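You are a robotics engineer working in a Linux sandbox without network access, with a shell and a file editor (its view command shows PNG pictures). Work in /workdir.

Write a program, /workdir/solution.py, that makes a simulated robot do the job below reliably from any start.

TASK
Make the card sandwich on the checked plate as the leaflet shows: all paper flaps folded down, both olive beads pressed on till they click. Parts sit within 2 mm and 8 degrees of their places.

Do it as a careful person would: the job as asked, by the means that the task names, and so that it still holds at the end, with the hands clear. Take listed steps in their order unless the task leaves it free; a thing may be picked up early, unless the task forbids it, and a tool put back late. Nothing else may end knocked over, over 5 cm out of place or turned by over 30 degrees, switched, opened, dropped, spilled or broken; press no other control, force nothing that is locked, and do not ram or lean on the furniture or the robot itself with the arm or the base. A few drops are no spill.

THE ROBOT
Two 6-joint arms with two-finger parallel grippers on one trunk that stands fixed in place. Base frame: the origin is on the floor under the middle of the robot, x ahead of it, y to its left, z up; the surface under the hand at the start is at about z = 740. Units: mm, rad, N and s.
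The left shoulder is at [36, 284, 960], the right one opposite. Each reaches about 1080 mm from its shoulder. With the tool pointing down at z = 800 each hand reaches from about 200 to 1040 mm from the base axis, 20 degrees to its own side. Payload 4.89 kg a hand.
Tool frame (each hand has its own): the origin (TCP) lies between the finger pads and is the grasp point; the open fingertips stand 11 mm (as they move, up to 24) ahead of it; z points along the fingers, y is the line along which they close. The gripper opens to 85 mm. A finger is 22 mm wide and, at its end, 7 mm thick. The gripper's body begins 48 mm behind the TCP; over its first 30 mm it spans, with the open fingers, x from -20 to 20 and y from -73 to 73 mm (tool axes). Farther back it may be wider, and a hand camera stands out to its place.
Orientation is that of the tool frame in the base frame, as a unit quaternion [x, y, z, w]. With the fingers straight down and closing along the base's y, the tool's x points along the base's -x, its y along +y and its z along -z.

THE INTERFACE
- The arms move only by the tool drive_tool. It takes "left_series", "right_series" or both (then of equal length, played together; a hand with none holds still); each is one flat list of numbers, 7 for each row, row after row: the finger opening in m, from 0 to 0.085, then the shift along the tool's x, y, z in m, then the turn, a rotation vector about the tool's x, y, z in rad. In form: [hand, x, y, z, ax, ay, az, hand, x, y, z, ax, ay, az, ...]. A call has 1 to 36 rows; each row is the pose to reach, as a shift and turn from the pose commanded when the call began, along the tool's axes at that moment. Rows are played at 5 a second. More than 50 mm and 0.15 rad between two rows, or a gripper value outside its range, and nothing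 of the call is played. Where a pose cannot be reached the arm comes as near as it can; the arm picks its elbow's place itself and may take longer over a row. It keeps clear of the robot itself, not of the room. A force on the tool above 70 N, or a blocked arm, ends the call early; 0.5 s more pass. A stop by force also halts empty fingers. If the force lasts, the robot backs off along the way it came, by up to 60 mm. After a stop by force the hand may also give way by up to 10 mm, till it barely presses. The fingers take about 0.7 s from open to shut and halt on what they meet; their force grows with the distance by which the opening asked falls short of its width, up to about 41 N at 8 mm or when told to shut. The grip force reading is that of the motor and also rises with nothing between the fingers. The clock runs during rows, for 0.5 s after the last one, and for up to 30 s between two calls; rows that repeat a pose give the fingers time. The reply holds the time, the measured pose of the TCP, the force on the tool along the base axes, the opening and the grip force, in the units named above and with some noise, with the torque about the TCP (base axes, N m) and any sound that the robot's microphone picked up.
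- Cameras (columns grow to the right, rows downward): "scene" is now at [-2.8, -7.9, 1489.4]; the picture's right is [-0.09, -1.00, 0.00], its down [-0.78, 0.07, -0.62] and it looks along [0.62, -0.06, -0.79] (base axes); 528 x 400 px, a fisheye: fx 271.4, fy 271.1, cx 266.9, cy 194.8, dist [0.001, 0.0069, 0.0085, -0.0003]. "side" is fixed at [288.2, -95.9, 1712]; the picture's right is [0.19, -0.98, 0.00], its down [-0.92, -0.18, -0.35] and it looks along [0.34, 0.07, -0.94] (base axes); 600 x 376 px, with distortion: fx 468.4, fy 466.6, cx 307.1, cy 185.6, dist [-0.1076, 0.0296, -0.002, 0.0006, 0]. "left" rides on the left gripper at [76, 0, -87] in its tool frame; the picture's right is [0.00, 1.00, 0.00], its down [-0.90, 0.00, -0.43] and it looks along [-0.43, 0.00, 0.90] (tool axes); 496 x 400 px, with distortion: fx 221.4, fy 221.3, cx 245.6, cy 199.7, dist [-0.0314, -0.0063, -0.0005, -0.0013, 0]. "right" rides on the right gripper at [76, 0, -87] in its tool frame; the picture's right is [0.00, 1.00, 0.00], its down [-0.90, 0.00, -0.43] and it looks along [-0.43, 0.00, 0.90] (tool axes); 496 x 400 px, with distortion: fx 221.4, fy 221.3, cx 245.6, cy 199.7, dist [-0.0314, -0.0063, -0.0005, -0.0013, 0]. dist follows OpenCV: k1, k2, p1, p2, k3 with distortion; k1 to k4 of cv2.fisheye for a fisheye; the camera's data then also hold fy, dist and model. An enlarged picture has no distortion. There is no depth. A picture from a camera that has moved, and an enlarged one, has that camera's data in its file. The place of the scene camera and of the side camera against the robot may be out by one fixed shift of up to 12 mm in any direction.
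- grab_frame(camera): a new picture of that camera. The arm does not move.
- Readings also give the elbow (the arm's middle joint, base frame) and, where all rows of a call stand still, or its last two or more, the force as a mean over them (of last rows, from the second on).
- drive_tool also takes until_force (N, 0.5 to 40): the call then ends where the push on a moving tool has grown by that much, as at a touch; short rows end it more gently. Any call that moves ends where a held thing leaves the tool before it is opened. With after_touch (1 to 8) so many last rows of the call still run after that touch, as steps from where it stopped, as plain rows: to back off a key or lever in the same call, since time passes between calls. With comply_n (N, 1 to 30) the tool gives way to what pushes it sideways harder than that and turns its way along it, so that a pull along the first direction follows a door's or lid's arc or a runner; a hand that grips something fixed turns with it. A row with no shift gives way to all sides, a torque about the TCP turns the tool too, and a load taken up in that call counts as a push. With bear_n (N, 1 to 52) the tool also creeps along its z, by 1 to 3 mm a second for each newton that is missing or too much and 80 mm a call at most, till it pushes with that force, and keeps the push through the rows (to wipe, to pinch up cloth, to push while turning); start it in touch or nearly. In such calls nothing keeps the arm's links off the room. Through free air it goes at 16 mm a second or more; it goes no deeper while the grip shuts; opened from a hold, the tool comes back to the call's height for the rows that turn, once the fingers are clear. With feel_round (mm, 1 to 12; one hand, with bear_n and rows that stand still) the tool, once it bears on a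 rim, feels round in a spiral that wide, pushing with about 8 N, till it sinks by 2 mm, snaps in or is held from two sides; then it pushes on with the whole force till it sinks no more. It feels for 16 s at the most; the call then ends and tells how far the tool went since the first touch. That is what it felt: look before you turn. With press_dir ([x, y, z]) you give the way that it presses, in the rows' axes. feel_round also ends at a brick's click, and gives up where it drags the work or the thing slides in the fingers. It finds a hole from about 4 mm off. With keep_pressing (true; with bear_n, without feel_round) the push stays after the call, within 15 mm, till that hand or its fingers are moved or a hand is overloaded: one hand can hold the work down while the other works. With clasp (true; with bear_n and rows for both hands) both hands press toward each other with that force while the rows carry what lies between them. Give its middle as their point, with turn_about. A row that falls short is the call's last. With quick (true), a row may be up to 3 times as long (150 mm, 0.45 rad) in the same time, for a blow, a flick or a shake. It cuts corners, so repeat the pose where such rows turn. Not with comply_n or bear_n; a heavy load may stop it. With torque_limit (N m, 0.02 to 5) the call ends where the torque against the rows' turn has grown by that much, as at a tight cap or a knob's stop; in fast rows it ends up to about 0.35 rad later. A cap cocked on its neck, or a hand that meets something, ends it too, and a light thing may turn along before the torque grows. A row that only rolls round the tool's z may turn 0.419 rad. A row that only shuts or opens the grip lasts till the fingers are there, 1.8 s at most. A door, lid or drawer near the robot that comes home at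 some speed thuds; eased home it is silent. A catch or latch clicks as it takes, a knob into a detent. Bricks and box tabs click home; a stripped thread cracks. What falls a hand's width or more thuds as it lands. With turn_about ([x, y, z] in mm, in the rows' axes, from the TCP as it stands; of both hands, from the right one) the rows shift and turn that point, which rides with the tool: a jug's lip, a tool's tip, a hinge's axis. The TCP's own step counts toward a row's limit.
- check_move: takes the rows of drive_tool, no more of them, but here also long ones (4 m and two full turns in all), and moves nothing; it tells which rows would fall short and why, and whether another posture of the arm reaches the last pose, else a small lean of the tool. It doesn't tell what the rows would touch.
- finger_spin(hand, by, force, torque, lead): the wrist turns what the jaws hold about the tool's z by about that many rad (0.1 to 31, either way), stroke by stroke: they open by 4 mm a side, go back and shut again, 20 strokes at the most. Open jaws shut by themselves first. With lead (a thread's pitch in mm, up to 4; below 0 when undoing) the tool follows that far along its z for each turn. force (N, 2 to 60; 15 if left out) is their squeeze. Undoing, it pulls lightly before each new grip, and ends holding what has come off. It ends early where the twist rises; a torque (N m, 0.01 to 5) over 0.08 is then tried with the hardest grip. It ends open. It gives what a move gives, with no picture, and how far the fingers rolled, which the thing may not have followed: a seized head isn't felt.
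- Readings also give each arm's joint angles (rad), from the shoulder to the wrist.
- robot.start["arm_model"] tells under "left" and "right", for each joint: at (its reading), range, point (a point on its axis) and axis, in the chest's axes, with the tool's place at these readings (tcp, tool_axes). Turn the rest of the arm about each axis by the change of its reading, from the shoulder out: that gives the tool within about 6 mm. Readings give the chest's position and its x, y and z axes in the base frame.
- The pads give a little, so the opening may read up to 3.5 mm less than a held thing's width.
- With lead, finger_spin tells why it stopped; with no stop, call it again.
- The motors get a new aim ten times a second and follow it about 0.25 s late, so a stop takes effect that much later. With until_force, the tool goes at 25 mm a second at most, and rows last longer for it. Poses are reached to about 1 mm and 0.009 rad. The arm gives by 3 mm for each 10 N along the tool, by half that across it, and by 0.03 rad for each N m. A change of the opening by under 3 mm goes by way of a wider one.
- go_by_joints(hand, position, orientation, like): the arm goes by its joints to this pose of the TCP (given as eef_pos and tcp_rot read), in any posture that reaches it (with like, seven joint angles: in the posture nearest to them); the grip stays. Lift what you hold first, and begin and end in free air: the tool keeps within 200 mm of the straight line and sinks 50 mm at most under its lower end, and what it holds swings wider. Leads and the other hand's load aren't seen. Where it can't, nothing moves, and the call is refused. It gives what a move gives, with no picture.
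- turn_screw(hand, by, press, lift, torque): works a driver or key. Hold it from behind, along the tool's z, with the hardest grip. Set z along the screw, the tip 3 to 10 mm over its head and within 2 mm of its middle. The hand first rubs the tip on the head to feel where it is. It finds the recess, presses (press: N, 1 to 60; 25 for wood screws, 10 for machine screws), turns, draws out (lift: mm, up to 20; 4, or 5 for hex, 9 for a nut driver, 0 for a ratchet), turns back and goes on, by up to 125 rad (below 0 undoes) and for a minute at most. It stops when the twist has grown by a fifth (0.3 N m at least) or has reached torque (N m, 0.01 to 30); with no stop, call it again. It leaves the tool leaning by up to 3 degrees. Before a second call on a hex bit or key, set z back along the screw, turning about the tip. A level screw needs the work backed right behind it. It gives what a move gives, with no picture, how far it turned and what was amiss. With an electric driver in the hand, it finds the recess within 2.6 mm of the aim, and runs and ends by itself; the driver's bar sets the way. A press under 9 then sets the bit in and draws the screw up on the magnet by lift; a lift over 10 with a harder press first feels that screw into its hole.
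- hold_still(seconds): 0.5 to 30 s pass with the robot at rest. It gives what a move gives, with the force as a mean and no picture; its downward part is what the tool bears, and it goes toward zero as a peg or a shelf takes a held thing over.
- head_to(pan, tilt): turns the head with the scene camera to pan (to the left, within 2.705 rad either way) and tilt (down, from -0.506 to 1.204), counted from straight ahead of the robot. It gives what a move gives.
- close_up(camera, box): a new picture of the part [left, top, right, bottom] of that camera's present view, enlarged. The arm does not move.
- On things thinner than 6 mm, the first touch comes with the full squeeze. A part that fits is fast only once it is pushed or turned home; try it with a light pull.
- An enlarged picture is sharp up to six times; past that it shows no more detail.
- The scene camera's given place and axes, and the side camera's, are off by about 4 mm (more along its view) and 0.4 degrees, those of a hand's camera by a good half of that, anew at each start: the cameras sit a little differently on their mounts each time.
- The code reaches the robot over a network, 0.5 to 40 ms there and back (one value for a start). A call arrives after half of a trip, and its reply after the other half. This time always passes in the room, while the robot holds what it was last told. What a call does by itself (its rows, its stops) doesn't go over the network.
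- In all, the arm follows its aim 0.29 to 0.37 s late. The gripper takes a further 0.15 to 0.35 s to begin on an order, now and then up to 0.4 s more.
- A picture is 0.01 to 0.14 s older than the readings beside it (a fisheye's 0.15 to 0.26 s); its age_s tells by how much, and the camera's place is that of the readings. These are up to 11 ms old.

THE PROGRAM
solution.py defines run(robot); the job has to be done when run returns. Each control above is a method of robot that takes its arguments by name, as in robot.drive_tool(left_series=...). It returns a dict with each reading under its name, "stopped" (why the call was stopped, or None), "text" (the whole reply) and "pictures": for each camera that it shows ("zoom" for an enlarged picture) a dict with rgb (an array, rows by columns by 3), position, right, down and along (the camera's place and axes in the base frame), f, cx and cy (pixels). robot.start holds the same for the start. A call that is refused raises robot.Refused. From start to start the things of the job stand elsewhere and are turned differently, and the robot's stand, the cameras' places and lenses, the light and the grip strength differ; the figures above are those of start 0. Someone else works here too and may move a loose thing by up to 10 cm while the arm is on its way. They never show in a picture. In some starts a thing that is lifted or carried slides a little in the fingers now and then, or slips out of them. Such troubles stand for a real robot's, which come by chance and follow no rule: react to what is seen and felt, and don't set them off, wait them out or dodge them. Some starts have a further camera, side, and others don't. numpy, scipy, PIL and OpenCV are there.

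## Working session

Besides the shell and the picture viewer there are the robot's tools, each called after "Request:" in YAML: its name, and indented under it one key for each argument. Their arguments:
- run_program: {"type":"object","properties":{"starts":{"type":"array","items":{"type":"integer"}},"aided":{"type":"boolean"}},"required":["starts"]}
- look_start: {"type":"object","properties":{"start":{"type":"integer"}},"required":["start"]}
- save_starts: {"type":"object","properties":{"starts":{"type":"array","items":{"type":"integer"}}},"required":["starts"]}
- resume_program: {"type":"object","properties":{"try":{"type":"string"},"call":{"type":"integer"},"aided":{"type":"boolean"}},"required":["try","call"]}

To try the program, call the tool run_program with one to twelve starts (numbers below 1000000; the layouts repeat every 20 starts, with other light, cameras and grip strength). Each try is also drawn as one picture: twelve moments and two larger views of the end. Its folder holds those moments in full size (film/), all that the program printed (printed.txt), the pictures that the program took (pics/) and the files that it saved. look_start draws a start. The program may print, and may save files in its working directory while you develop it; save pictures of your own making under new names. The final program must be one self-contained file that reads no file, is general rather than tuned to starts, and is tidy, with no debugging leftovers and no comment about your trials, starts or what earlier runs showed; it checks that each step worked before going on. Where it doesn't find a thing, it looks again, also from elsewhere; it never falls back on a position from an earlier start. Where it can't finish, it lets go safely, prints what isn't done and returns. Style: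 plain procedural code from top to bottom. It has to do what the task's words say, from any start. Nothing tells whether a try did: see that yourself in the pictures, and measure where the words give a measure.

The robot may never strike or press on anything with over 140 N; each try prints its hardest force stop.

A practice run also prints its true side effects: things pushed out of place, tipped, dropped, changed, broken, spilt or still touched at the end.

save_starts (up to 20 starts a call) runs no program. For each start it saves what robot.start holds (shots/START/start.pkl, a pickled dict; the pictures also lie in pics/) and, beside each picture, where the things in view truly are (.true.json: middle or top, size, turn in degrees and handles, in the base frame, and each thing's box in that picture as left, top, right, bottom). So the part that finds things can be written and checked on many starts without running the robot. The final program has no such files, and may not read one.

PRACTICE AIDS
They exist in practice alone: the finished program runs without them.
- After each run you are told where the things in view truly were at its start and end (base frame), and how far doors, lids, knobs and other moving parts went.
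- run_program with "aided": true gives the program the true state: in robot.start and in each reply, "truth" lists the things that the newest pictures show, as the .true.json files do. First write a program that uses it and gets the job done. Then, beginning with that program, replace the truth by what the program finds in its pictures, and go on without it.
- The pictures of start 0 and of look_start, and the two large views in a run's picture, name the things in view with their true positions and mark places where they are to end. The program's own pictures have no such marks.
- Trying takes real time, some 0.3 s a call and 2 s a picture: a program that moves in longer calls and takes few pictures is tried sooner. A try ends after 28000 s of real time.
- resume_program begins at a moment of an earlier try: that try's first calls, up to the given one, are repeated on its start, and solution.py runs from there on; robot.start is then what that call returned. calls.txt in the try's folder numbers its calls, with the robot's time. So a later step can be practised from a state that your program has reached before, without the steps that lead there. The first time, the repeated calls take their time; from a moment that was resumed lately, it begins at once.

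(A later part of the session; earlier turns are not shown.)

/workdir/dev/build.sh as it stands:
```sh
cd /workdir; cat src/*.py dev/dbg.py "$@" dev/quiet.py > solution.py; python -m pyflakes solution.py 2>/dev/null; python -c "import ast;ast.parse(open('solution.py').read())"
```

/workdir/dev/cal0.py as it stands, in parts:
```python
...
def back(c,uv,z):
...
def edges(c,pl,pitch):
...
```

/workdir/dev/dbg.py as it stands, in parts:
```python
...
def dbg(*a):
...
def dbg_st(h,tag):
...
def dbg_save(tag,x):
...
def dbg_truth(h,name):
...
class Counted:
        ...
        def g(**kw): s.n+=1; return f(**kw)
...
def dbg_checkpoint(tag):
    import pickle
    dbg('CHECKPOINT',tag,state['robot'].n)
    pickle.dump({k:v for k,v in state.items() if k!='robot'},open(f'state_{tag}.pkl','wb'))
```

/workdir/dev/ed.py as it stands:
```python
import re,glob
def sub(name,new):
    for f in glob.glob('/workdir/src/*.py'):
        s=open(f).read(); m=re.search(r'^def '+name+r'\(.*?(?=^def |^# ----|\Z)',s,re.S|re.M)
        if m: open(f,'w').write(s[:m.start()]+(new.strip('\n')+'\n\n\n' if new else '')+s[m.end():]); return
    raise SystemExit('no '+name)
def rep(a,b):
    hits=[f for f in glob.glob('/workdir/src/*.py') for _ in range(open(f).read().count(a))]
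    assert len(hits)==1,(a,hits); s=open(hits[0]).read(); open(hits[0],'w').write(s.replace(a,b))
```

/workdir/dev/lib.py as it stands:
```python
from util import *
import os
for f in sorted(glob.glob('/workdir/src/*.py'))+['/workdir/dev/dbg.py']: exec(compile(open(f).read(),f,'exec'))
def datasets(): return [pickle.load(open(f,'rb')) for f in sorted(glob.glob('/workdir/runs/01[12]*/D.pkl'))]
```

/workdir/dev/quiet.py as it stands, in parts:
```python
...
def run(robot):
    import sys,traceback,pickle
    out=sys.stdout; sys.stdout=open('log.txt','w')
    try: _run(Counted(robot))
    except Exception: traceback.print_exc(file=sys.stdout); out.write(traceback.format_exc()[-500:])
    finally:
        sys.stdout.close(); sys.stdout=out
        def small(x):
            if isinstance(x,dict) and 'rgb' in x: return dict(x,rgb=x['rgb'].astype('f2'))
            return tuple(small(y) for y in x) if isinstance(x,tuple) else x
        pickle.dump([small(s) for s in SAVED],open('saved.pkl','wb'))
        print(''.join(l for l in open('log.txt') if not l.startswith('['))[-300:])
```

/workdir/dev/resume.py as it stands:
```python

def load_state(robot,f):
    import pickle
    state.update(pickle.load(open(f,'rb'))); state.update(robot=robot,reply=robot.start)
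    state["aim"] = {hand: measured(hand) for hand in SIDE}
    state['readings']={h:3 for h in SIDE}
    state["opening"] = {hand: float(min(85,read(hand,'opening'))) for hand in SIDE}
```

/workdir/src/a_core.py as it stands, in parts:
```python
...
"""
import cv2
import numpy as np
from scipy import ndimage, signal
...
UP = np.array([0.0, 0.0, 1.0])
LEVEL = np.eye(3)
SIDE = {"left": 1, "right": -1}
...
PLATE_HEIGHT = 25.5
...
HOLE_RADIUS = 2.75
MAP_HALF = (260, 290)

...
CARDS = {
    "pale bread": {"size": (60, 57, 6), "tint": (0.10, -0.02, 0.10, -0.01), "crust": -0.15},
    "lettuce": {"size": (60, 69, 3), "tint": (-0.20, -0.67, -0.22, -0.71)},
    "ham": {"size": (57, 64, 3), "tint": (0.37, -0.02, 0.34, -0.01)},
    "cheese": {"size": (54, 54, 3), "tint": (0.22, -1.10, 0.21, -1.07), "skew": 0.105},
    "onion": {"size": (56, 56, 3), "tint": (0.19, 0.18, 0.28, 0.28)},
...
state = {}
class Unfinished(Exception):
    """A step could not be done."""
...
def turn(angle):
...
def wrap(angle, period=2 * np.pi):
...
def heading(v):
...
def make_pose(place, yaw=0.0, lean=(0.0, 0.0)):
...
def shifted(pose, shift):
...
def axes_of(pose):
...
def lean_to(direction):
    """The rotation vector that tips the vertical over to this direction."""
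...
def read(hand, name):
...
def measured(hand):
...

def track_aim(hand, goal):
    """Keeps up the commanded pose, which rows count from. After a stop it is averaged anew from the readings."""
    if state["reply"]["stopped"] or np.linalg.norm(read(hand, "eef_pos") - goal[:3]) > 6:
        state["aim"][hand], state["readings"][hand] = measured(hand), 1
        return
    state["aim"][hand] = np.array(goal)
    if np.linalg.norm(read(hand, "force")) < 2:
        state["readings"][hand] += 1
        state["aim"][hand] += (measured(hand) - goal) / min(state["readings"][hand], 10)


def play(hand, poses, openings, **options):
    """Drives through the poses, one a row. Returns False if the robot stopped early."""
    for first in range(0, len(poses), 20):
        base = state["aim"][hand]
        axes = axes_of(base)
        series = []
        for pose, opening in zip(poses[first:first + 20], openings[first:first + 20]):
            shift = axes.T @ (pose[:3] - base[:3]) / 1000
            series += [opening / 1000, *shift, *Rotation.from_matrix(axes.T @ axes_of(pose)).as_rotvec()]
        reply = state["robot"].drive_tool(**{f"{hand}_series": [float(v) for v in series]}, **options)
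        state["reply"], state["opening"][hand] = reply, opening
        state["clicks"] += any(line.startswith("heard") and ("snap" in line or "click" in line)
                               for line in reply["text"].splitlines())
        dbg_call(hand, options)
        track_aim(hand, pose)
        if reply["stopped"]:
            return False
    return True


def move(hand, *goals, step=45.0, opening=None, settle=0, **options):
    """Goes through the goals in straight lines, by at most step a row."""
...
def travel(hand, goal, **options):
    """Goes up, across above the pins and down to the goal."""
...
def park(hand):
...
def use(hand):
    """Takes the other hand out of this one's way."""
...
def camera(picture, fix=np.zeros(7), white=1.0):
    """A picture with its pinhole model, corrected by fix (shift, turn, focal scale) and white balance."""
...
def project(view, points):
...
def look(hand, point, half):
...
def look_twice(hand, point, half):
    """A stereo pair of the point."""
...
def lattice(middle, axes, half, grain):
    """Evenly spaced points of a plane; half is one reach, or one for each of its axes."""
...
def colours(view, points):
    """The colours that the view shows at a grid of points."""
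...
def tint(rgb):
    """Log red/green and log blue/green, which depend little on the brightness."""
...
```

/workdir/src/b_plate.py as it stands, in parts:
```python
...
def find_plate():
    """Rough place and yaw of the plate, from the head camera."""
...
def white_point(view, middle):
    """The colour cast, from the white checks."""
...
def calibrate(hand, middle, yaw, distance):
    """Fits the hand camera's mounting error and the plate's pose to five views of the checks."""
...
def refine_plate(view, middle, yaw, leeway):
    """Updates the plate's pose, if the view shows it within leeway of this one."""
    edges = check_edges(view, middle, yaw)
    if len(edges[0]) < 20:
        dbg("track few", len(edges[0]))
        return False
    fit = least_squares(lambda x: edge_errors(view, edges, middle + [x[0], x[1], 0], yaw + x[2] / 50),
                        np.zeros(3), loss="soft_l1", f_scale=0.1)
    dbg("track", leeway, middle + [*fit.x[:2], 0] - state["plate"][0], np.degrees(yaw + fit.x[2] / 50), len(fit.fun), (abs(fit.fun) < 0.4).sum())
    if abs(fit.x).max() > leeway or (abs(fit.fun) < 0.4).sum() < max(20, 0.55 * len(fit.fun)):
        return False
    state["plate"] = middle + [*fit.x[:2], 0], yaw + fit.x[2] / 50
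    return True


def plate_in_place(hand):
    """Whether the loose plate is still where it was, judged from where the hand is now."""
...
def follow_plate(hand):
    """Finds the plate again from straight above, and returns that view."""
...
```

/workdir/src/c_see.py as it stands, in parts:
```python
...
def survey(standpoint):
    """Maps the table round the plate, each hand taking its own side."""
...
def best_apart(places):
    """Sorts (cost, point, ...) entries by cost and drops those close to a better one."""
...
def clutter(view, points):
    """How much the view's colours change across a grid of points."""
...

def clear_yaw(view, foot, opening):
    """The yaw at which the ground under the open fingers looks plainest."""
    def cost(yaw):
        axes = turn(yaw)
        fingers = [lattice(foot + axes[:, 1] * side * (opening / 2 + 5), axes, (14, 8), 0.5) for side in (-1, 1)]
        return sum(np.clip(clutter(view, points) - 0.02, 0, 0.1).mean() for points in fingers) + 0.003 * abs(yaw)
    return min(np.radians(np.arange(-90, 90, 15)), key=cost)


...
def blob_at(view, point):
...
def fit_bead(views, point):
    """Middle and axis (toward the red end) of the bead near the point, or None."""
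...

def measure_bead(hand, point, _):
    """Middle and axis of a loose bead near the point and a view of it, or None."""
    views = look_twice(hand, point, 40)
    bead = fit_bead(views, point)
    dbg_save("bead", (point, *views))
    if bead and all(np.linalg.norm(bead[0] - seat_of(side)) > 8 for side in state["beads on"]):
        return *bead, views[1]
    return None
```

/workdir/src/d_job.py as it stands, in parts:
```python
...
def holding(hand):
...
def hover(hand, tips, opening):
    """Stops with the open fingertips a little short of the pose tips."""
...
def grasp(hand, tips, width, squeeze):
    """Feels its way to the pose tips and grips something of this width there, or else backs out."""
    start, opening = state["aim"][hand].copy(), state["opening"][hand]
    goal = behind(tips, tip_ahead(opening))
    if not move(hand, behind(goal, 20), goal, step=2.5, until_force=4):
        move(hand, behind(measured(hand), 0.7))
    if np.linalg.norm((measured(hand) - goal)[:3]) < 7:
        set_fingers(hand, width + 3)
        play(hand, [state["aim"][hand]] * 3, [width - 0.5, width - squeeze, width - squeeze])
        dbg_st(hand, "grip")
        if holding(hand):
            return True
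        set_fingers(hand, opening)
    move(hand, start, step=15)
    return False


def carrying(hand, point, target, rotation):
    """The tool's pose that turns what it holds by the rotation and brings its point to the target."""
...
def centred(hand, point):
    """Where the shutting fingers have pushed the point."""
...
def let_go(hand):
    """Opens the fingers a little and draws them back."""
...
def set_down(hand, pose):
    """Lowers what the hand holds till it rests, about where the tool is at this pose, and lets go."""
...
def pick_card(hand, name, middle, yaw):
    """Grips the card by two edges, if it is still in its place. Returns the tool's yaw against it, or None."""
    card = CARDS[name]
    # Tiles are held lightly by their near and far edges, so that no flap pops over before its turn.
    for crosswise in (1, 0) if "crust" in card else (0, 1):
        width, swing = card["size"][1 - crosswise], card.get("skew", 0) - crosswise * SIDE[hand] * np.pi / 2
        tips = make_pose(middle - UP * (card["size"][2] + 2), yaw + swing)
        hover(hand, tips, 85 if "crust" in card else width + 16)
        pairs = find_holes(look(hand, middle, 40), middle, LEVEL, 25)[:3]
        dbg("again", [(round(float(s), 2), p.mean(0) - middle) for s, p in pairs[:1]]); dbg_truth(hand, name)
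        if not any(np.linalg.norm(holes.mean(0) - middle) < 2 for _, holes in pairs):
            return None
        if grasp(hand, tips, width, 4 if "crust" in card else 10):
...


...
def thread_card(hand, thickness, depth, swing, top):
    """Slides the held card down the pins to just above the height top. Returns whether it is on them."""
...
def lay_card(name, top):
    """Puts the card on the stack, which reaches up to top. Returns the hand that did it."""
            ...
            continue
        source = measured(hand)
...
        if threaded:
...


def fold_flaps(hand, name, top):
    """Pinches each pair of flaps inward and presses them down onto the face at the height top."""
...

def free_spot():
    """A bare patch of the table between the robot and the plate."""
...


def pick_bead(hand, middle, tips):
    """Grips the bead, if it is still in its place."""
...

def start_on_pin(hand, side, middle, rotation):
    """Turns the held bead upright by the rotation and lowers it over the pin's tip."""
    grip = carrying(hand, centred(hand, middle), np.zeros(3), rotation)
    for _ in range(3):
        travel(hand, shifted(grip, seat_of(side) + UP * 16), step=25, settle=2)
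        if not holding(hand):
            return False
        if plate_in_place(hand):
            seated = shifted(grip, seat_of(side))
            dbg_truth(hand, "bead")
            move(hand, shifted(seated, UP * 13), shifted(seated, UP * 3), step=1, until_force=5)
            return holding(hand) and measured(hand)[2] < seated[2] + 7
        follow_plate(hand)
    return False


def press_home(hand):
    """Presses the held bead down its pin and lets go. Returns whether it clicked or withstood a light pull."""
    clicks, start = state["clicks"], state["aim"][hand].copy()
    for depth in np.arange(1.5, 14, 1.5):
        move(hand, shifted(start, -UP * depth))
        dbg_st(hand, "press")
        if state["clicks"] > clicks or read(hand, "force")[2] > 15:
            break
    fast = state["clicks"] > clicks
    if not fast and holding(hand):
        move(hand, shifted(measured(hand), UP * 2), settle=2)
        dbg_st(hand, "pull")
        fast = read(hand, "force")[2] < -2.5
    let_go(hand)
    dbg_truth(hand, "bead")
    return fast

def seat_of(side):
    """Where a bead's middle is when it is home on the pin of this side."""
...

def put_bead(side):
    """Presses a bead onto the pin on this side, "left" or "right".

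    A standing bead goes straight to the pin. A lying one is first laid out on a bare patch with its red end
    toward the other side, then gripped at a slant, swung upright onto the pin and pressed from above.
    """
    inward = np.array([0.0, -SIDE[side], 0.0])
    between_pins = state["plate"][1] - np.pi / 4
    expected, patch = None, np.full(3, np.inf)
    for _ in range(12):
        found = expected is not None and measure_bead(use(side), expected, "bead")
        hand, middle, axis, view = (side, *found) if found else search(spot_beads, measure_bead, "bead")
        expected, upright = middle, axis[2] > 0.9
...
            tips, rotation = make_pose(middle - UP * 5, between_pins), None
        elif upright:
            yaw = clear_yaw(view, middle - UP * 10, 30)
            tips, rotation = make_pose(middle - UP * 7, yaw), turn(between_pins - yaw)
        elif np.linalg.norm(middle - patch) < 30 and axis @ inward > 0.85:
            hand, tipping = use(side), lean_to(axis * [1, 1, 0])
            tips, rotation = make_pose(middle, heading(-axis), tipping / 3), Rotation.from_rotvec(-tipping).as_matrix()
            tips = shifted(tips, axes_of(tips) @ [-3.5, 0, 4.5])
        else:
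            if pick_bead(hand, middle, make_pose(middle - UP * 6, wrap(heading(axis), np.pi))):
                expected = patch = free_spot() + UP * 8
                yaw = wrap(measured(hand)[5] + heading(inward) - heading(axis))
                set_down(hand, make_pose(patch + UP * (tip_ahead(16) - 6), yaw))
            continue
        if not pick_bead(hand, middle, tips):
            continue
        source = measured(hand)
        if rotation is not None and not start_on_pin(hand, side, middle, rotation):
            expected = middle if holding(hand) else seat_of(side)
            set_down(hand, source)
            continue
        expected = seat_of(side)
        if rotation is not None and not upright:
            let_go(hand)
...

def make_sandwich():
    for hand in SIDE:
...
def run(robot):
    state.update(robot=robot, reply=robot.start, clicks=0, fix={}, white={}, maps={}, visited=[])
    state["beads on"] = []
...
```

View /workdir/dev/m.png

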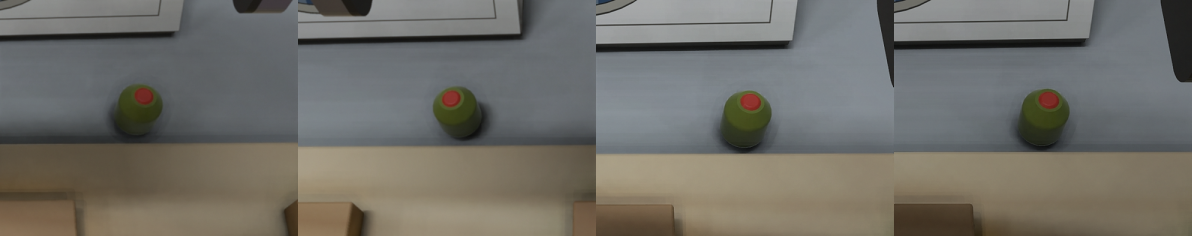

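```bash
cd /workdir/dev && python - <<'E'
from ed import *
sub('track_aim','''
def track_aim(hand, goal):
    """Keeps up the commanded pose, which rows count from. Returns whether the hand got to its goal."""
    if state["reply"]["stopped"] or np.linalg.norm(read(hand, "eef_pos") - goal[:3]) > 8:
        state["aim"][hand], state["readings"][hand] = measured(hand), 1
        return False
    state["aim"][hand] = np.array(goal)
    if np.linalg.norm(read(hand, "force")) < 2:
        state["readings"][hand] += 1
        state["aim"][hand] += (measured(hand) - goal) / min(state["readings"][hand], 10)
    return True
''')
rep('''        track_aim(hand, pose)
        if reply["stopped"]:
''','''        if not track_aim(hand, pose):
''')
rep('Returns False if the robot stopped early.','Returns False if the hand stopped early or fell short.')
sub('search','''
def likely_places(spot, name):
    """Yields where to look for a thing: first by the maps at hand, then by new ones from other standpoints."""
    for standpoint in [None, (-30, 190, 350), (-10, 130, 330), (-90, 270, 330)]:
        if standpoint:
            survey(standpoint)
            state["visited"] = []
        places = [point for _, point in best_apart([place for view in state["maps"].values() for place in spot(view, name)])
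                  if not any(name == sought and np.linalg.norm(point - seen) < 20 for sought, seen in state["visited"])]
        for point in places[:4 if standpoint else 1]:
            state["visited"].append((name, point))
            yield point


def search(spot, measure, name, expected=()):
    """Looks closely at the expected and then the likely places. Returns the nearer hand and what it measured."""
    for point in itertools.chain(expected, likely_places(spot, name)):
        hand = use("left" if point[1] > state["centre"][1] else "right")
        found = measure(hand, point, name)
        if found:
            return hand, *found
    raise Unfinished(f"the {name} was not found")
''')
rep('import cv2\n','import itertools\n\nimport cv2\n')
sub('clear_yaw','''
def clear_grip(view, middle, axis, opening, tried):
    """The yaw, and the offset along the fingers' width, at which both fingers come down on plain ground."""
    local = lattice(0, LEVEL, 32, 0.5)
    points, radius = local + middle - UP * 5, np.linalg.norm(local, axis=2)
    colour = tint(cv2.GaussianBlur(colours(view, points), (0, 0), 2.0))
    strange = np.linalg.norm(colour - np.median(colour[abs(radius - 13) < 1], 0), axis=2)
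    obstacle = (np.clip(strange - 0.05, 0, 0.1) + np.clip(clutter(view, points) - 0.03, 0, 0.1)) * (radius > 12)

    def cost(grip):
        yaw, offset = grip
        x, y, _ = np.moveaxis(local @ turn(yaw), 2, 0)
        fingers = (abs(x - offset) < 13) & (abs(y) > 7) & (abs(y) < opening / 2 + 9)
        awkward = 0.002 * abs(yaw) if axis[2] > 0.9 else 0.01 * abs(wrap(yaw - heading(axis), np.pi)) ** 0.5
        repeats = sum(abs(wrap(yaw - old_yaw, np.pi)) < 0.3 and offset == old for old_yaw, old in tried)
        return obstacle[fingers].mean() + awkward + 0.0004 * abs(offset) + 0.02 * repeats

    yaws = wrap(np.arange(12) * np.pi / 12 + heading(axis), np.pi)
    dbg("grips", [(round(np.degrees(g[0])), g[1], round(float(cost(g)), 4)) for g in sorted(itertools.product(yaws, (0, -5, 5)), key=cost)[:4]])
    return min(itertools.product(yaws, (0, -5, 5)), key=cost)
''')
sub('measure_bead','''
def measure_bead(hand, point, _):
    """Middle and axis of a loose bead near the point, or None."""
    views = look_twice(hand, point, 40)
    bead = fit_bead(views, point)
    dbg_save("bead", (point, *views))
    if bead and any(np.linalg.norm(bead[0] - seat_of(side)) < 8 for side in state["beads on"]):
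        return None
    return bead
''')
sub('free_spot','''
def free_patch(side):
    """The middle of a bare patch of table between the robot and the plate."""
    points = lattice(state["centre"] + [-185, 40 * SIDE[side], -PLATE_HEIGHT], LEVEL, (60, 220), 1.0)
    left, right = (clutter(state["maps"][hand], points) for hand in SIDE)
    busy = ndimage.maximum_filter(np.where(points[..., 1] > state["centre"][1], left, right), (90, 160))
    cost = busy + 2e-4 * np.linalg.norm(points - points.mean((0, 1)), axis=2)
    return points[np.unravel_index(cost.argmin(), cost.shape)]
''')
sub('pick_bead','''
def grip_bead(hand, middle, tips, opening):
    """Grips the bead with the fingertips at the pose tips, if it is still in its place."""
    if not hover(hand, tips, opening):
        return False
    view = look(hand, middle, 25)
    blob = blob_at(view, middle)
    dbg("again", blob and (blob["middle"] - project(view, middle)) / blob["scale"]); dbg_truth(hand, "bead")
    if blob is None or np.linalg.norm(blob["middle"] - project(view, middle)) > 4 * blob["scale"]:
        return False
    return grasp(hand, tips, 16, 12)


def pick_bead(hand, middle, axis, tried):
    """Grips a bead from straight above, in a way that has room and was not tried in vain."""
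    opening, depth = (24, 7) if axis[2] > 0.9 else (27, 6)
    travel(hand, make_pose(middle + [62, 0, 150]), opening=85, settle=2)
    yaw, offset = clear_grip(look(hand, middle, 35), middle, axis, opening, tried)
    tried.append((yaw, offset))
    if grip_bead(hand, middle, make_pose(middle + turn(yaw) @ [offset, 0, -depth], yaw), opening):
        tried.clear()
    return not tried


def lay_out(hand, side, middle, axis):
    """Lays the held bead on a bare patch, its red end pointing away from this side. Returns its new place."""
    place, yaw = free_patch(side) + UP * 8, measured(hand)[5]
    swing = wrap(yaw - SIDE[side] * np.pi / 2 - heading(axis) + SIDE[hand] * 0.5) - SIDE[hand] * 0.5 - yaw
    pose = carrying(hand, centred(hand, middle), place, turn(swing))
    set_down(hand, make_pose(pose[:3], yaw + swing))
    return place
''')
sub('start_on_pin','''
def start_on_pin(hand, side, middle, rotation):
    """Turns the held bead by the rotation and lowers it over the pin's tip, or else puts it back."""
    source, grip = measured(hand), carrying(hand, centred(hand, middle), np.zeros(3), rotation)
    for _ in range(3):
        travel(hand, shifted(grip, seat_of(side) + UP * 16), step=25, settle=2)
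        if not holding(hand):
            break
        if plate_in_place(hand):
            seated = shifted(grip, seat_of(side))
            dbg_truth(hand, "bead")
            move(hand, shifted(seated, UP * 13), shifted(seated, UP * 3), step=1, until_force=5)
            if holding(hand) and measured(hand)[2] < seated[2] + 7:
                return True
            break
        follow_plate(hand)
    set_down(hand, source)
    return False
''')
sub('put_bead','''
def put_bead(side):
    """Presses a bead onto the pin on this side, "left" or "right".

    A standing bead goes straight to the pin. A lying one is first laid out on a bare patch, then gripped
    at a slant, swung upright onto the pin, and gripped again from above for pressing.
    """
    expected, patch, tried = [], np.full(3, np.inf), []
    for _ in range(14):
        hand, middle, axis = search(spot_beads, measure_bead, "bead", expected)
        expected, between_pins = [middle], state["plate"][1] - np.pi / 4
        if np.linalg.norm(middle - seat_of(side)) < 8:
            if not grip_bead(hand, middle, make_pose(middle - UP * 5, between_pins), 27):
                continue
        elif axis[2] > 0.9:
            if not (pick_bead(hand, middle, axis, tried)
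                    and start_on_pin(hand, side, middle, turn(between_pins - measured(hand)[5]))):
                continue
        elif np.linalg.norm(middle - patch) < 30 and axis[1] * SIDE[side] < -0.85:
            hand, tipping = use(side), lean_to(axis * [1, 1, 0])
            slant = make_pose(middle, heading(-axis), tipping / 3)
            if (grip_bead(hand, middle, shifted(slant, axes_of(slant) @ [-3.5, 0, 4.5]), 28)
                    and start_on_pin(hand, side, middle, Rotation.from_rotvec(-tipping).as_matrix())):
                let_go(hand)
                expected = [seat_of(side)]
            continue
        else:
            if pick_bead(hand, middle, axis, tried):
                patch = lay_out(hand, side, middle, axis)
                expected = [patch]
            continue
        if press_home(hand):
            state["beads on"].append(side)
            return
        expected = [seat_of(side)]
    raise Unfinished(f"no bead could be pressed onto the {side} pin")
''')
rep('''        hover(hand, tips, 85 if "crust" in card else width + 16)
''','''        if not hover(hand, tips, 85 if "crust" in card else width + 16):
            continue
''')
E
cat > p7.py <<'E'
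from lib import *
for D in datasets():
    W={h:white_point(camera(D['plate'][h]),D['PL']) for h in SIDE}
    bal=lambda v,h: dict(v,rgb=(v['rgb']/W[h]).astype('f4'))
    for h,tr,vs in D['beads']:
        r=fit_bead([bal(v,h) for v in vs[1:3]],np.array(tr['centre'])); print('grips',(r[0]-D['PL']+[615,-35,765.5]).round(),tr['tilt'],end=' ')
        clear_grip(bal(vs[0],h),*r,24,[])
E
python p7.py | grep grips
cat > t4.py <<'E'
def run(robot):
    load_state(robot,'/workdir/runs/018_start29/state_beads.pkl')
    for side in SIDE: put_bead(side)
    for h in SIDE: park(h)
E
sh build.sh dev/resume.py dev/t4.py
```

```text
grips [468.  42. 750.] 0 [0] grips [(0, 0, 0.0006), (-15, 0, 0.0009), (15, 0, 0.0012), (-30, 0, 0.0013)]
grips [ 475. -136.  748.] 90 [0] grips [(76, 0, 0.0012), (76, 5, 0.0024), (76, -5, 0.003), (61, 0, 0.0065)]
grips [524. -78. 763.] 0 [0] grips [(0, 5, 0.0047), (-15, 5, 0.0127), (15, 5, 0.0128), (30, 5, 0.0193)]
grips [ 544. -134.  763.] 0 [0] grips [(0, 0, 0.0016), (60, 0, 0.0025), (75, 0, 0.0028), (-60, 0, 0.0029)]
grips [543. 227. 762.] 0 [0] grips [(-75, 0, 0.0036), (-90, 0, 0.0036), (75, 0, 0.0039), (-60, 5, 0.0045)]
grips [ 550. -334.  748.] 90 [0] grips [(-75, 5, 0.0033), (-75, 0, 0.0045), (-90, 0, 0.0063), (-90, 5, 0.008)]
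grips [461.  24. 748.] 90 [0] grips [(-27, 0, 0.0013), (-27, 5, 0.0025), (-27, -5, 0.0032), (-42, 0, 0.0065)]
grips [ 768. -354.  751.] 0 [0] grips [(0, 0, 0.0015), (-15, 0, 0.0019), (15, 0, 0.002), (-30, 0, 0.0022)]
grips [559. 193. 763.] 0 [0] grips [(0, 0, 0.0014), (-15, 0, 0.0016), (-30, 0, 0.0017), (15, 0, 0.0019)]
grips [ 473. -148.  750.] 0 [0] grips [(0, 0, 0.0013), (-15, 0, 0.0018), (15, 0, 0.0019), (-30, 0, 0.0028)]
grips [810.  -0. 749.] 112 [0] grips [(-3, -5, 0.0028), (12, -5, 0.0095), (-18, -5, 0.0123), (-3, 0, 0.0125)]
grips [ 789. -204.  751.] 0 [0] grips [(0, 5, 0.0033), (15, 5, 0.0047), (-15, 5, 0.0049), (0, 0, 0.0075)]
```

Request:
resume_program:
  try: "018_start29"
  call: 279

```text
start 29: the program ran to its end; ended at 589 s after 128 calls; force stops 0; side effects: none; picture: runs/019_start29/film.png
truly, at the start (base frame, mm): pale bread tile middle [557.0, 65.0, 767.0], turned -90.0 degrees; punched lettuce card middle [733.0, -315.0, 766.0], turned -86.0 degrees; punched ham card middle [733.0, 145.0, 766.0], turned -96.0 degrees; punched cheese card middle [733.0, -210.0, 766.0], turned -82.0 degrees; punched onion card middle [645.0, -315.0, 766.0], turned -93.0 degrees; dark bread tile middle [557.0, -235.0, 767.0], turned -90.0 degrees; punched bacon card middle [645.0, 40.0, 766.0], turned -86.0 degrees; punched tomato card middle [733.0, 40.0, 766.0], turned -96.0 degrees; punched egg card middle [645.0, 145.0, 766.0], turned -82.0 degrees; seeded bread tile middle [645.0, -210.0, 767.0], turned -90.0 degrees; olive bead middle [789.0, -254.0, 750.0], turned 93.0 degrees; olive bead middle [810.0, -50.0, 749.0], turned 108.0 degrees; dark bread tile right flap middle [557.0, -266.0, 775.0], turned to 67.0 degrees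 (shut 180.0, open 0.0); dark bread tile near flap middle [524.0, -235.0, 775.0], turned to 60.0 degrees (shut 180.0, open 0.0); dark bread tile far flap middle [590.0, -235.0, 775.0], turned to 64.0 degrees (shut 180.0, open 0.0); dark bread tile left flap middle [557.0, -204.0, 775.0], turned to 70.0 degrees (shut 180.0, open 0.0)
truly, at the end (base frame, mm): pale bread tile middle [616.0, -85.0, 769.0], turned -90.0 degrees; punched lettuce card middle [616.0, -85.0, 774.0], turned -90.0 degrees; punched ham card middle [616.0, -85.0, 777.0], turned -90.0 degrees; punched cheese card middle [615.0, -85.0, 780.0], turned -90.0 degrees; punched onion card middle [616.0, -85.0, 783.0], turned -90.0 degrees; dark bread tile middle [616.0, -85.0, 788.0], turned -90.0 degrees; punched bacon card middle [616.0, -85.0, 793.0], turned -89.0 degrees; punched tomato card middle [616.0, -85.0, 796.0], turned -89.0 degrees; punched egg card middle [616.0, -85.0, 799.0], turned -90.0 degrees; seeded bread tile middle [616.0, -85.0, 804.0], turned -90.0 degrees; olive bead middle [605.0, -74.0, 819.0], turned 47.0 degrees; olive bead middle [627.0, -96.0, 819.0], turned -67.0 degrees; blue napkin middle [644.0, -557.0, 764.0], its own corners [[699.0, -501.0, 779.0], [635.0, -511.0, 753.0], [592.0, -660.0, 773.0], [722.0, -585.0, 754.0]], 25% lying open; yellow napkin middle [730.0, 391.0, 763.0], its own corners [[683.0, 405.0, 740.0], [653.0, 356.0, 792.0], [830.0, 369.0, 768.0], [771.0, 355.0, 740.0]], 20% lying open; dark bread tile right flap middle [616.0, -108.0, 791.0], turned to 180.0 degrees (shut 180.0, open 0.0); dark bread tile near flap middle [591.0, -85.0, 791.0], turned to 180.0 degrees (shut 180.0, open 0.0)
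truly, parts that move: dark bread tile right flap turns from 180 (shut) to 0 (open) degrees: 67 at the start, 66.9 to 180 on the way, 180 at the end; dark bread tile near flap turns from 180 (shut) to 0 (open) degrees: 60 at the start, 60 to 180 on the way, 180 at the end; dark bread tile far flap turns from 180 (shut) to 0 (open) degrees: 64 at the start, 64 to 180 on the way, 180 at the end; dark bread tile left flap turns from 180 (shut) to 0 (open) degrees: 70 at the start, 69.8 to 180 on the way, 180 at the end; pale bread tile right flap turns from 180 (shut) to 0 (open) degrees: 67 at the start, 67 to 180 on the way, 180 at the end; pale bread tile far flap turns from 180 (shut) to 0 (open) degrees: 64 at the start, 64 to 180 on the way, 180 at the end; pale bread tile near flap turns from 180 (shut) to 0 (open) degrees: 60 at the start, 60 to 180 on the way, 180 at the end; pale bread tile left flap turns from 180 (shut) to 0 (open) degrees: 70 at the start, 69.9 to 180 on the way, 180 at the end
```

```bash
cd /workdir && grep -v -e press -e blob runs/019*/log.txt | cut -c1-150 | tr -s ' '
```

```text
[400] cap [ 788.94 -253.46 749.93] [-0.29 -0.2 9.05] 0.015
[402] grips [(0, 5, 0.0031), (15, 5, 0.0045), (-15, 5, 0.0047), (0, 0, 0.0068)]
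[404] again [-0.01 0.79]
[407] call {'until_force': 4} r [ 793.7 -254.3 767.3] [-0.23 -0.11 -0.34] tip 743.4 F [0.5, 0.4, 0.4] op 23.9 0.1 []
[410] grip r [ 793.7 -254.3 767.2] [-0.23 -0.11 -0. ] tip 742.9 F [0.5, -0.1, -1.2] op 15.7 40.6 []
[414] track 1.5 [ 0.19 -0.18 0. ] -0.07 60 60
[418] call {'until_force': 5} r [607.7 -77.6 838.8] [ -0.21 0.09 -45.39] tip 814.5 F [0.1, 1.5, -0.4] op 15.7 40.9 []
[419] call {} r [607.7 -77.2 836.3] [ -0.17 0.19 -45.39] tip 812.0 F [-2.1, 0.5, 2.9] op 15.7 40.7 ['heard: snap']
[431] bead [809.9 -49.62 747.82 -0.95 0.02 -0.3 ] 0.218 0.036
[432] grips [(-1, -5, 0.0033), (14, -5, 0.0113), (-16, -5, 0.0122), (-1, 0, 0.0127)]
[434] again [-0.15 1.12]
[437] call {'until_force': 4} l [805. -49.1 765.6] [ 0.23 -0. -1.03] tip 741.9 F [0.0, 0.3, 0.1] op 27.3 0.1 []
[441] grip l [805. -49.2 765.7] [ 0.11 -0. -1.49] tip 741.4 F [0.0, -0.7, 0.3] op 16.1 40.1 []
[450] call {'until_force': 3} l [ 430. -120. 765.6] [ -0.24 0.08 -90.08] tip 741.3 F [-0.3, -0.7, -0.3] op 16.1 40.5 stopped in row 15 (left ha
[463] bead [ 427.04 -129.56 747.75 -0.01 1. 0.04] 0.2 0.053
[467] again [0.37 0.39]
[470] call {'until_force': 4} r [ 426.6 -122.6 766. ] [-29.92 -0.3 -89.16] tip 742.3 F [-0.7, 0.6, 0.0] op 27.8 0.3 []
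[473] grip r [ 426.3 -122.5 766.5] [-29.92 -0.46 -89.16] tip 742.2 F [0.0, -0.1, 3.8] op 15.5 37.8 []
[478] track 1.5 [-0.32 0.35 0. ] 0.156 24 19
[483] follow 0.053 [-0.09 -0.11 0. ] -0.001
[483] track 2.5 [-0.09 0.42 0. ] -0.005 66 63
[489] track 1.5 [-0.06 -0.06 0. ] 0.056 24 21
[492] call {'until_force': 5} r [ 626.5 -114.3 828.2] [ 60.09 0.63 -89.44] tip 803.9 F [-0.3, 1.2, 0.8] op 15.5 37.7 ['heard: snap']
[503] cap [626.09 -95.55 819.44] [-0.03 -0.08 6.34] 0.079
[505] again [0.19 0.42]
[508] call {'until_force': 4} r [626.5 -95.5 838.5] [ 0.04 0.11 -44.56] tip 814.8 F [0.2, -0.6, -0.2] op 27.2 0.1 []
[511] grip r [626.4 -95.6 838.6] [ -0.06 0.15 -44.67] tip 814.3 F [-0.5, -0.4, -0.6] op 15.7 40.3 []
[517] pull r [626.3 -95.6 837.9] [ -0.09 -0.21 -44.67] tip 813.6 F [0.0, -0.8, 11.4] op 15.7 40.4 []
[524] cap [626.69 -95.49 818.71] [ 0.01 -0.08 6.28] 0.017
[527] again [-0.01 0.5 ]
[530] call {'until_force': 4} r [627. -95.4 835. ] [ 0.03 0.36 -45.03] tip 811.2 F [0.6, -0.5, -0.9] op 26.8 0.1 []
[533] grip r [626.8 -95.7 835.2] [ 0.09 0.21 -45.03] tip 810.9 F [-0.4, -1.9, 0.1] op 15.5 41.0 []
[539] pull r [627. -95.8 834. ] [ -0.06 0.15 -45.03] tip 809.7 F [-0.2, -0.6, -0.1] op 15.5 40.9 []
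[546] cap [626.61 -95.26 819.25] [ 0.01 -0.04 6.17] 0.107
[548] again [0.15 0.44]
[551] call {'until_force': 4} r [626.2 -94.6 836.8] [ -0.12 0.3 -45.18] tip 813.1 F [-0.3, -0.4, 0.3] op 27.4 0.1 []
[554] grip r [626. -94.7 836.9] [ -0.17 0.19 -45.18] tip 812.6 F [-1.0, -0.3, 0.6] op 15.7 40.1 []
[561] pull r [625.5 -94.7 836.8] [ -0.28 -0.38 -45.18] tip 812.5 F [-0.7, -0.2, -1.3] op 15.7 39.9 []
[569] cap [626.47 -95.63 819.37] [-0.01 -0.08 6.34] 0.032
[572] again [0.57 0.36]
[575] call {'until_force': 4} r [626.4 -96. 837.5] [ 0. -0. -45.03] tip 813.8 F [0.3, 0.0, 0.6] op 27.1 0.0 []
[577] grip r [626.6 -95.9 839. ] [ -0.04 -0.11 -45.03] tip 814.7 F [-1.8, 0.3, 2.4] op 15.6 40.5 []
[583] pull r [626.5 -95.8 838.5] [ -0.04 -0.11 -45.03] tip 814.2 F [0.7, 0.2, -4.8] op 15.6 41.0 []
```

```bash
cd /workdir/dev && python - <<'E'
from ed import *
rep('''        state["clicks"] += any(line.startswith("heard") and ("snap" in line or "click" in line)
                               for line in reply["text"].splitlines())
''','''        state["clicked"] |= bool(re.search(r"^heard.*(snap|click)", reply["text"], re.MULTILINE))
''')
rep('import itertools\n','import itertools\nimport re\n')
rep('clicks=0','clicked=False')
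rep('len(edges[0]) < 20','len(edges[0]) < 15'); rep('max(20, 0.55','max(15, 0.55')
rep('''            seated = shifted(grip, seat_of(side))
''','''            seated, state["clicked"] = shifted(grip, seat_of(side)), False
''')
sub('press_home','''
def press_home(hand):
    """Presses the held bead down its pin and lets go. Returns whether it clicked or withstood a light pull."""
    start = state["aim"][hand][2]
    while not state["clicked"] and read(hand, "force")[2] < 15 and state["aim"][hand][2] > start - 12:
        if not move(hand, shifted(state["aim"][hand], UP * -1.5)):
            break
        dbg_st(hand, "press")
    fast = state["clicked"]
    while not fast and state["aim"][hand][2] < start + 2.5 and move(hand, shifted(state["aim"][hand], UP)):
        dbg_st(hand, "pull")
        fast = read(hand, "force")[2] < -3
    let_go(hand)
    dbg_truth(hand, "bead")
    return fast
''')
rep('''            if not grip_bead(hand, middle, make_pose(middle - UP * 5, between_pins), 27):
''','''            if fast and middle[2] < seat_of(side)[2] + 3:
                state["beads on"].append(side)
                return
            state["clicked"] = False
            if not grip_bead(hand, middle, make_pose(middle - UP * 5, between_pins), 27):
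''')
sub('put_bead','''
def put_bead(side):
    """Presses a bead onto the pin on this side, "left" or "right", looking at it again after every move.

    A standing bead goes straight to the pin. A lying one is first laid out on a bare patch, then gripped
    at a slant, swung upright onto the pin, and gripped again from above for pressing.
    """
    expected, patch, tried, fast = [], np.full(3, np.inf), [], False
    for _ in range(14):
        hand, middle, axis = search(spot_beads, measure_bead, "bead", expected)
        expected, between_pins = [middle], state["plate"][1] - np.pi / 4
        if np.linalg.norm(middle - seat_of(side)) < 6:
            if fast:
                state["beads on"].append(side)
                return
            state["clicked"] = False
            fast = grip_bead(hand, middle, make_pose(middle - UP * 5, between_pins), 27) and press_home(hand)
        elif axis[2] > 0.9:
            if (pick_bead(hand, middle, axis, tried)
                    and start_on_pin(hand, side, middle, turn(between_pins - measured(hand)[5]))):
                fast, expected = press_home(hand), [seat_of(side)]
        elif np.linalg.norm(middle - patch) < 30 and axis[1] * SIDE[side] < -0.85:
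            hand, tipping = use(side), lean_to(axis * [1, 1, 0])
            slant = make_pose(middle, heading(-axis), tipping / 3)
            if (grip_bead(hand, middle, shifted(slant, axes_of(slant) @ [-3.5, 0, 4]), 28)
                    and start_on_pin(hand, side, middle, Rotation.from_rotvec(-tipping).as_matrix())):
                let_go(hand)
                fast, expected = state["clicked"], [seat_of(side)]
        elif pick_bead(hand, middle, axis, tried):
            patch = lay_out(hand, side, middle, axis)
            expected = [patch]
    raise Unfinished(f"no bead could be pressed onto the {side} pin")
''')
sub('make_sandwich','''
def make_sandwich(steps):
    """Does the job, striking each step off the list once it is seen to be done."""
    for hand in SIDE:
        park(hand)
    middle, yaw = find_plate()
    for hand in ("right", "left"):
        if not any(calibrate(use(hand), middle, yaw, distance) for distance in (230, 270)):
            raise Unfinished(f"the {hand} camera could not make out the plate")
    state["centre"] = state["plate"][0]
    top = state["centre"][2]
    for name, card in CARDS.items():
        dbg("=====", name); dbg_checkpoint(name.split()[0])
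        hand = lay_card(name, top)
        top += card["size"][2]
        steps.remove(name)
        if "crust" in card:
            fold_flaps(hand, name, top)
            top += FLAP_THICKNESS
            steps.remove(f"{name} flaps")
    dbg_checkpoint("beads")
    for side in SIDE:
        dbg("===== bead", side)
        put_bead(side)
        steps.remove(f"{side} bead")
''')
rep('MAP_HALF = ','FLAP_THICKNESS = 0.5\nMAP_HALF = ')
sub('run','''
def run(robot):
    state.update({"robot": robot, "reply": robot.start, "clicked": False, "visited": [], "beads on": [],
                  "fix": {}, "white": {}, "maps": {}, "aim": {hand: np.zeros(6) for hand in SIDE},
                  "opening": dict.fromkeys(SIDE, 85.0), "readings": dict.fromkeys(SIDE, 10)})
    state["aim"] = {hand: measured(hand) for hand in SIDE}
    state["lens"] = {hand: robot.grab_frame(camera=hand)["pictures"][hand] for hand in SIDE}
    steps = [*CARDS, "pale bread flaps", "dark bread flaps", "left bead", "right bead"]
    try:
        make_sandwich(steps)
    except (Unfinished, robot.Refused) as trouble:
        print(f"Stopped: {trouble}. Not done: {', '.join(steps)}.")
    for hand in SIDE:
        if holding(hand):
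            set_down(hand, state["source"])
        park(hand)
''')
rep('''        if holding(hand):
            return True
''','''        if holding(hand):
            state["source"] = measured(hand)
            return True
''')
rep('''        source = measured(hand)
        threaded = thread_card(hand, thickness, source[2] - middle[2], swing, top)''','''        threaded = thread_card(hand, thickness, state["source"][2] - middle[2], swing, top)''')
rep('''        else:
            set_down(hand, source)''','''        else:
            set_down(hand, state["source"])''')
rep('''    source, grip = measured(hand), carrying(''','''    grip = carrying(''')
rep('''    set_down(hand, source)
    return False''','''    set_down(hand, state["source"])
    return False''')
E
sed -i "s/    pickle.dump({k:v for k,v in state.items() if k!='robot'}/    pickle.dump({k:v for k,v in state.items() if k not in('robot','maps')}/" dbg.py
sed -i "s/state.update(robot=robot,reply=robot.start)/state.update(robot=robot,reply=robot.start,maps={})/" resume.py
sed -i "s/out.write(traceback.format_exc()\[-500:\])/pass/" quiet.py
cat > sum.py <<'E'
import sys,glob,re
for d in sorted(glob.glob(f'/workdir/runs/{sys.argv[1]}_*')):
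    L=open(d+'/log.txt').read(); out=[]
    for sec in L.split('===== ')[1:]:
        n=sec.split('\n')[0]; looks=len(re.findall(r'\] (?:card|blob) ',sec)); g=sec.count('] grip '); st=re.findall(r'stopped[^:]*: (.{25})',sec)
        held=[[float(v) for v in re.findall(r'-?\d+\.?\d*(?:e[-+]\d+)?',h)] for h in re.findall(r'held (.*)',sec) if h.startswith('[')]
        odd=[h[:5] for h in held if abs(h[0])>1.5 or abs(h[3])>2.5 or abs(h[4])>2.5]
        fo=sec.count('] follow')
        base=(2,1,0) if 'bead' in n.split() else (1,1,2 if n in('pale bread','dark bread') else 1)
        if (looks,g,fo)!=base or st or odd or len(held)>1: out.append(f"{n}: looks {looks} grips {g} follow {fo} stops {[s[:12] for s in st]} {odd or ''}")
    print(d.split('/')[-1],L.strip().split('\n')[-1][:6],'snaps',len(re.findall(r"call.*snap",L)),'; '.join(out))
E
sh build.sh
```

```text
(no output)
```

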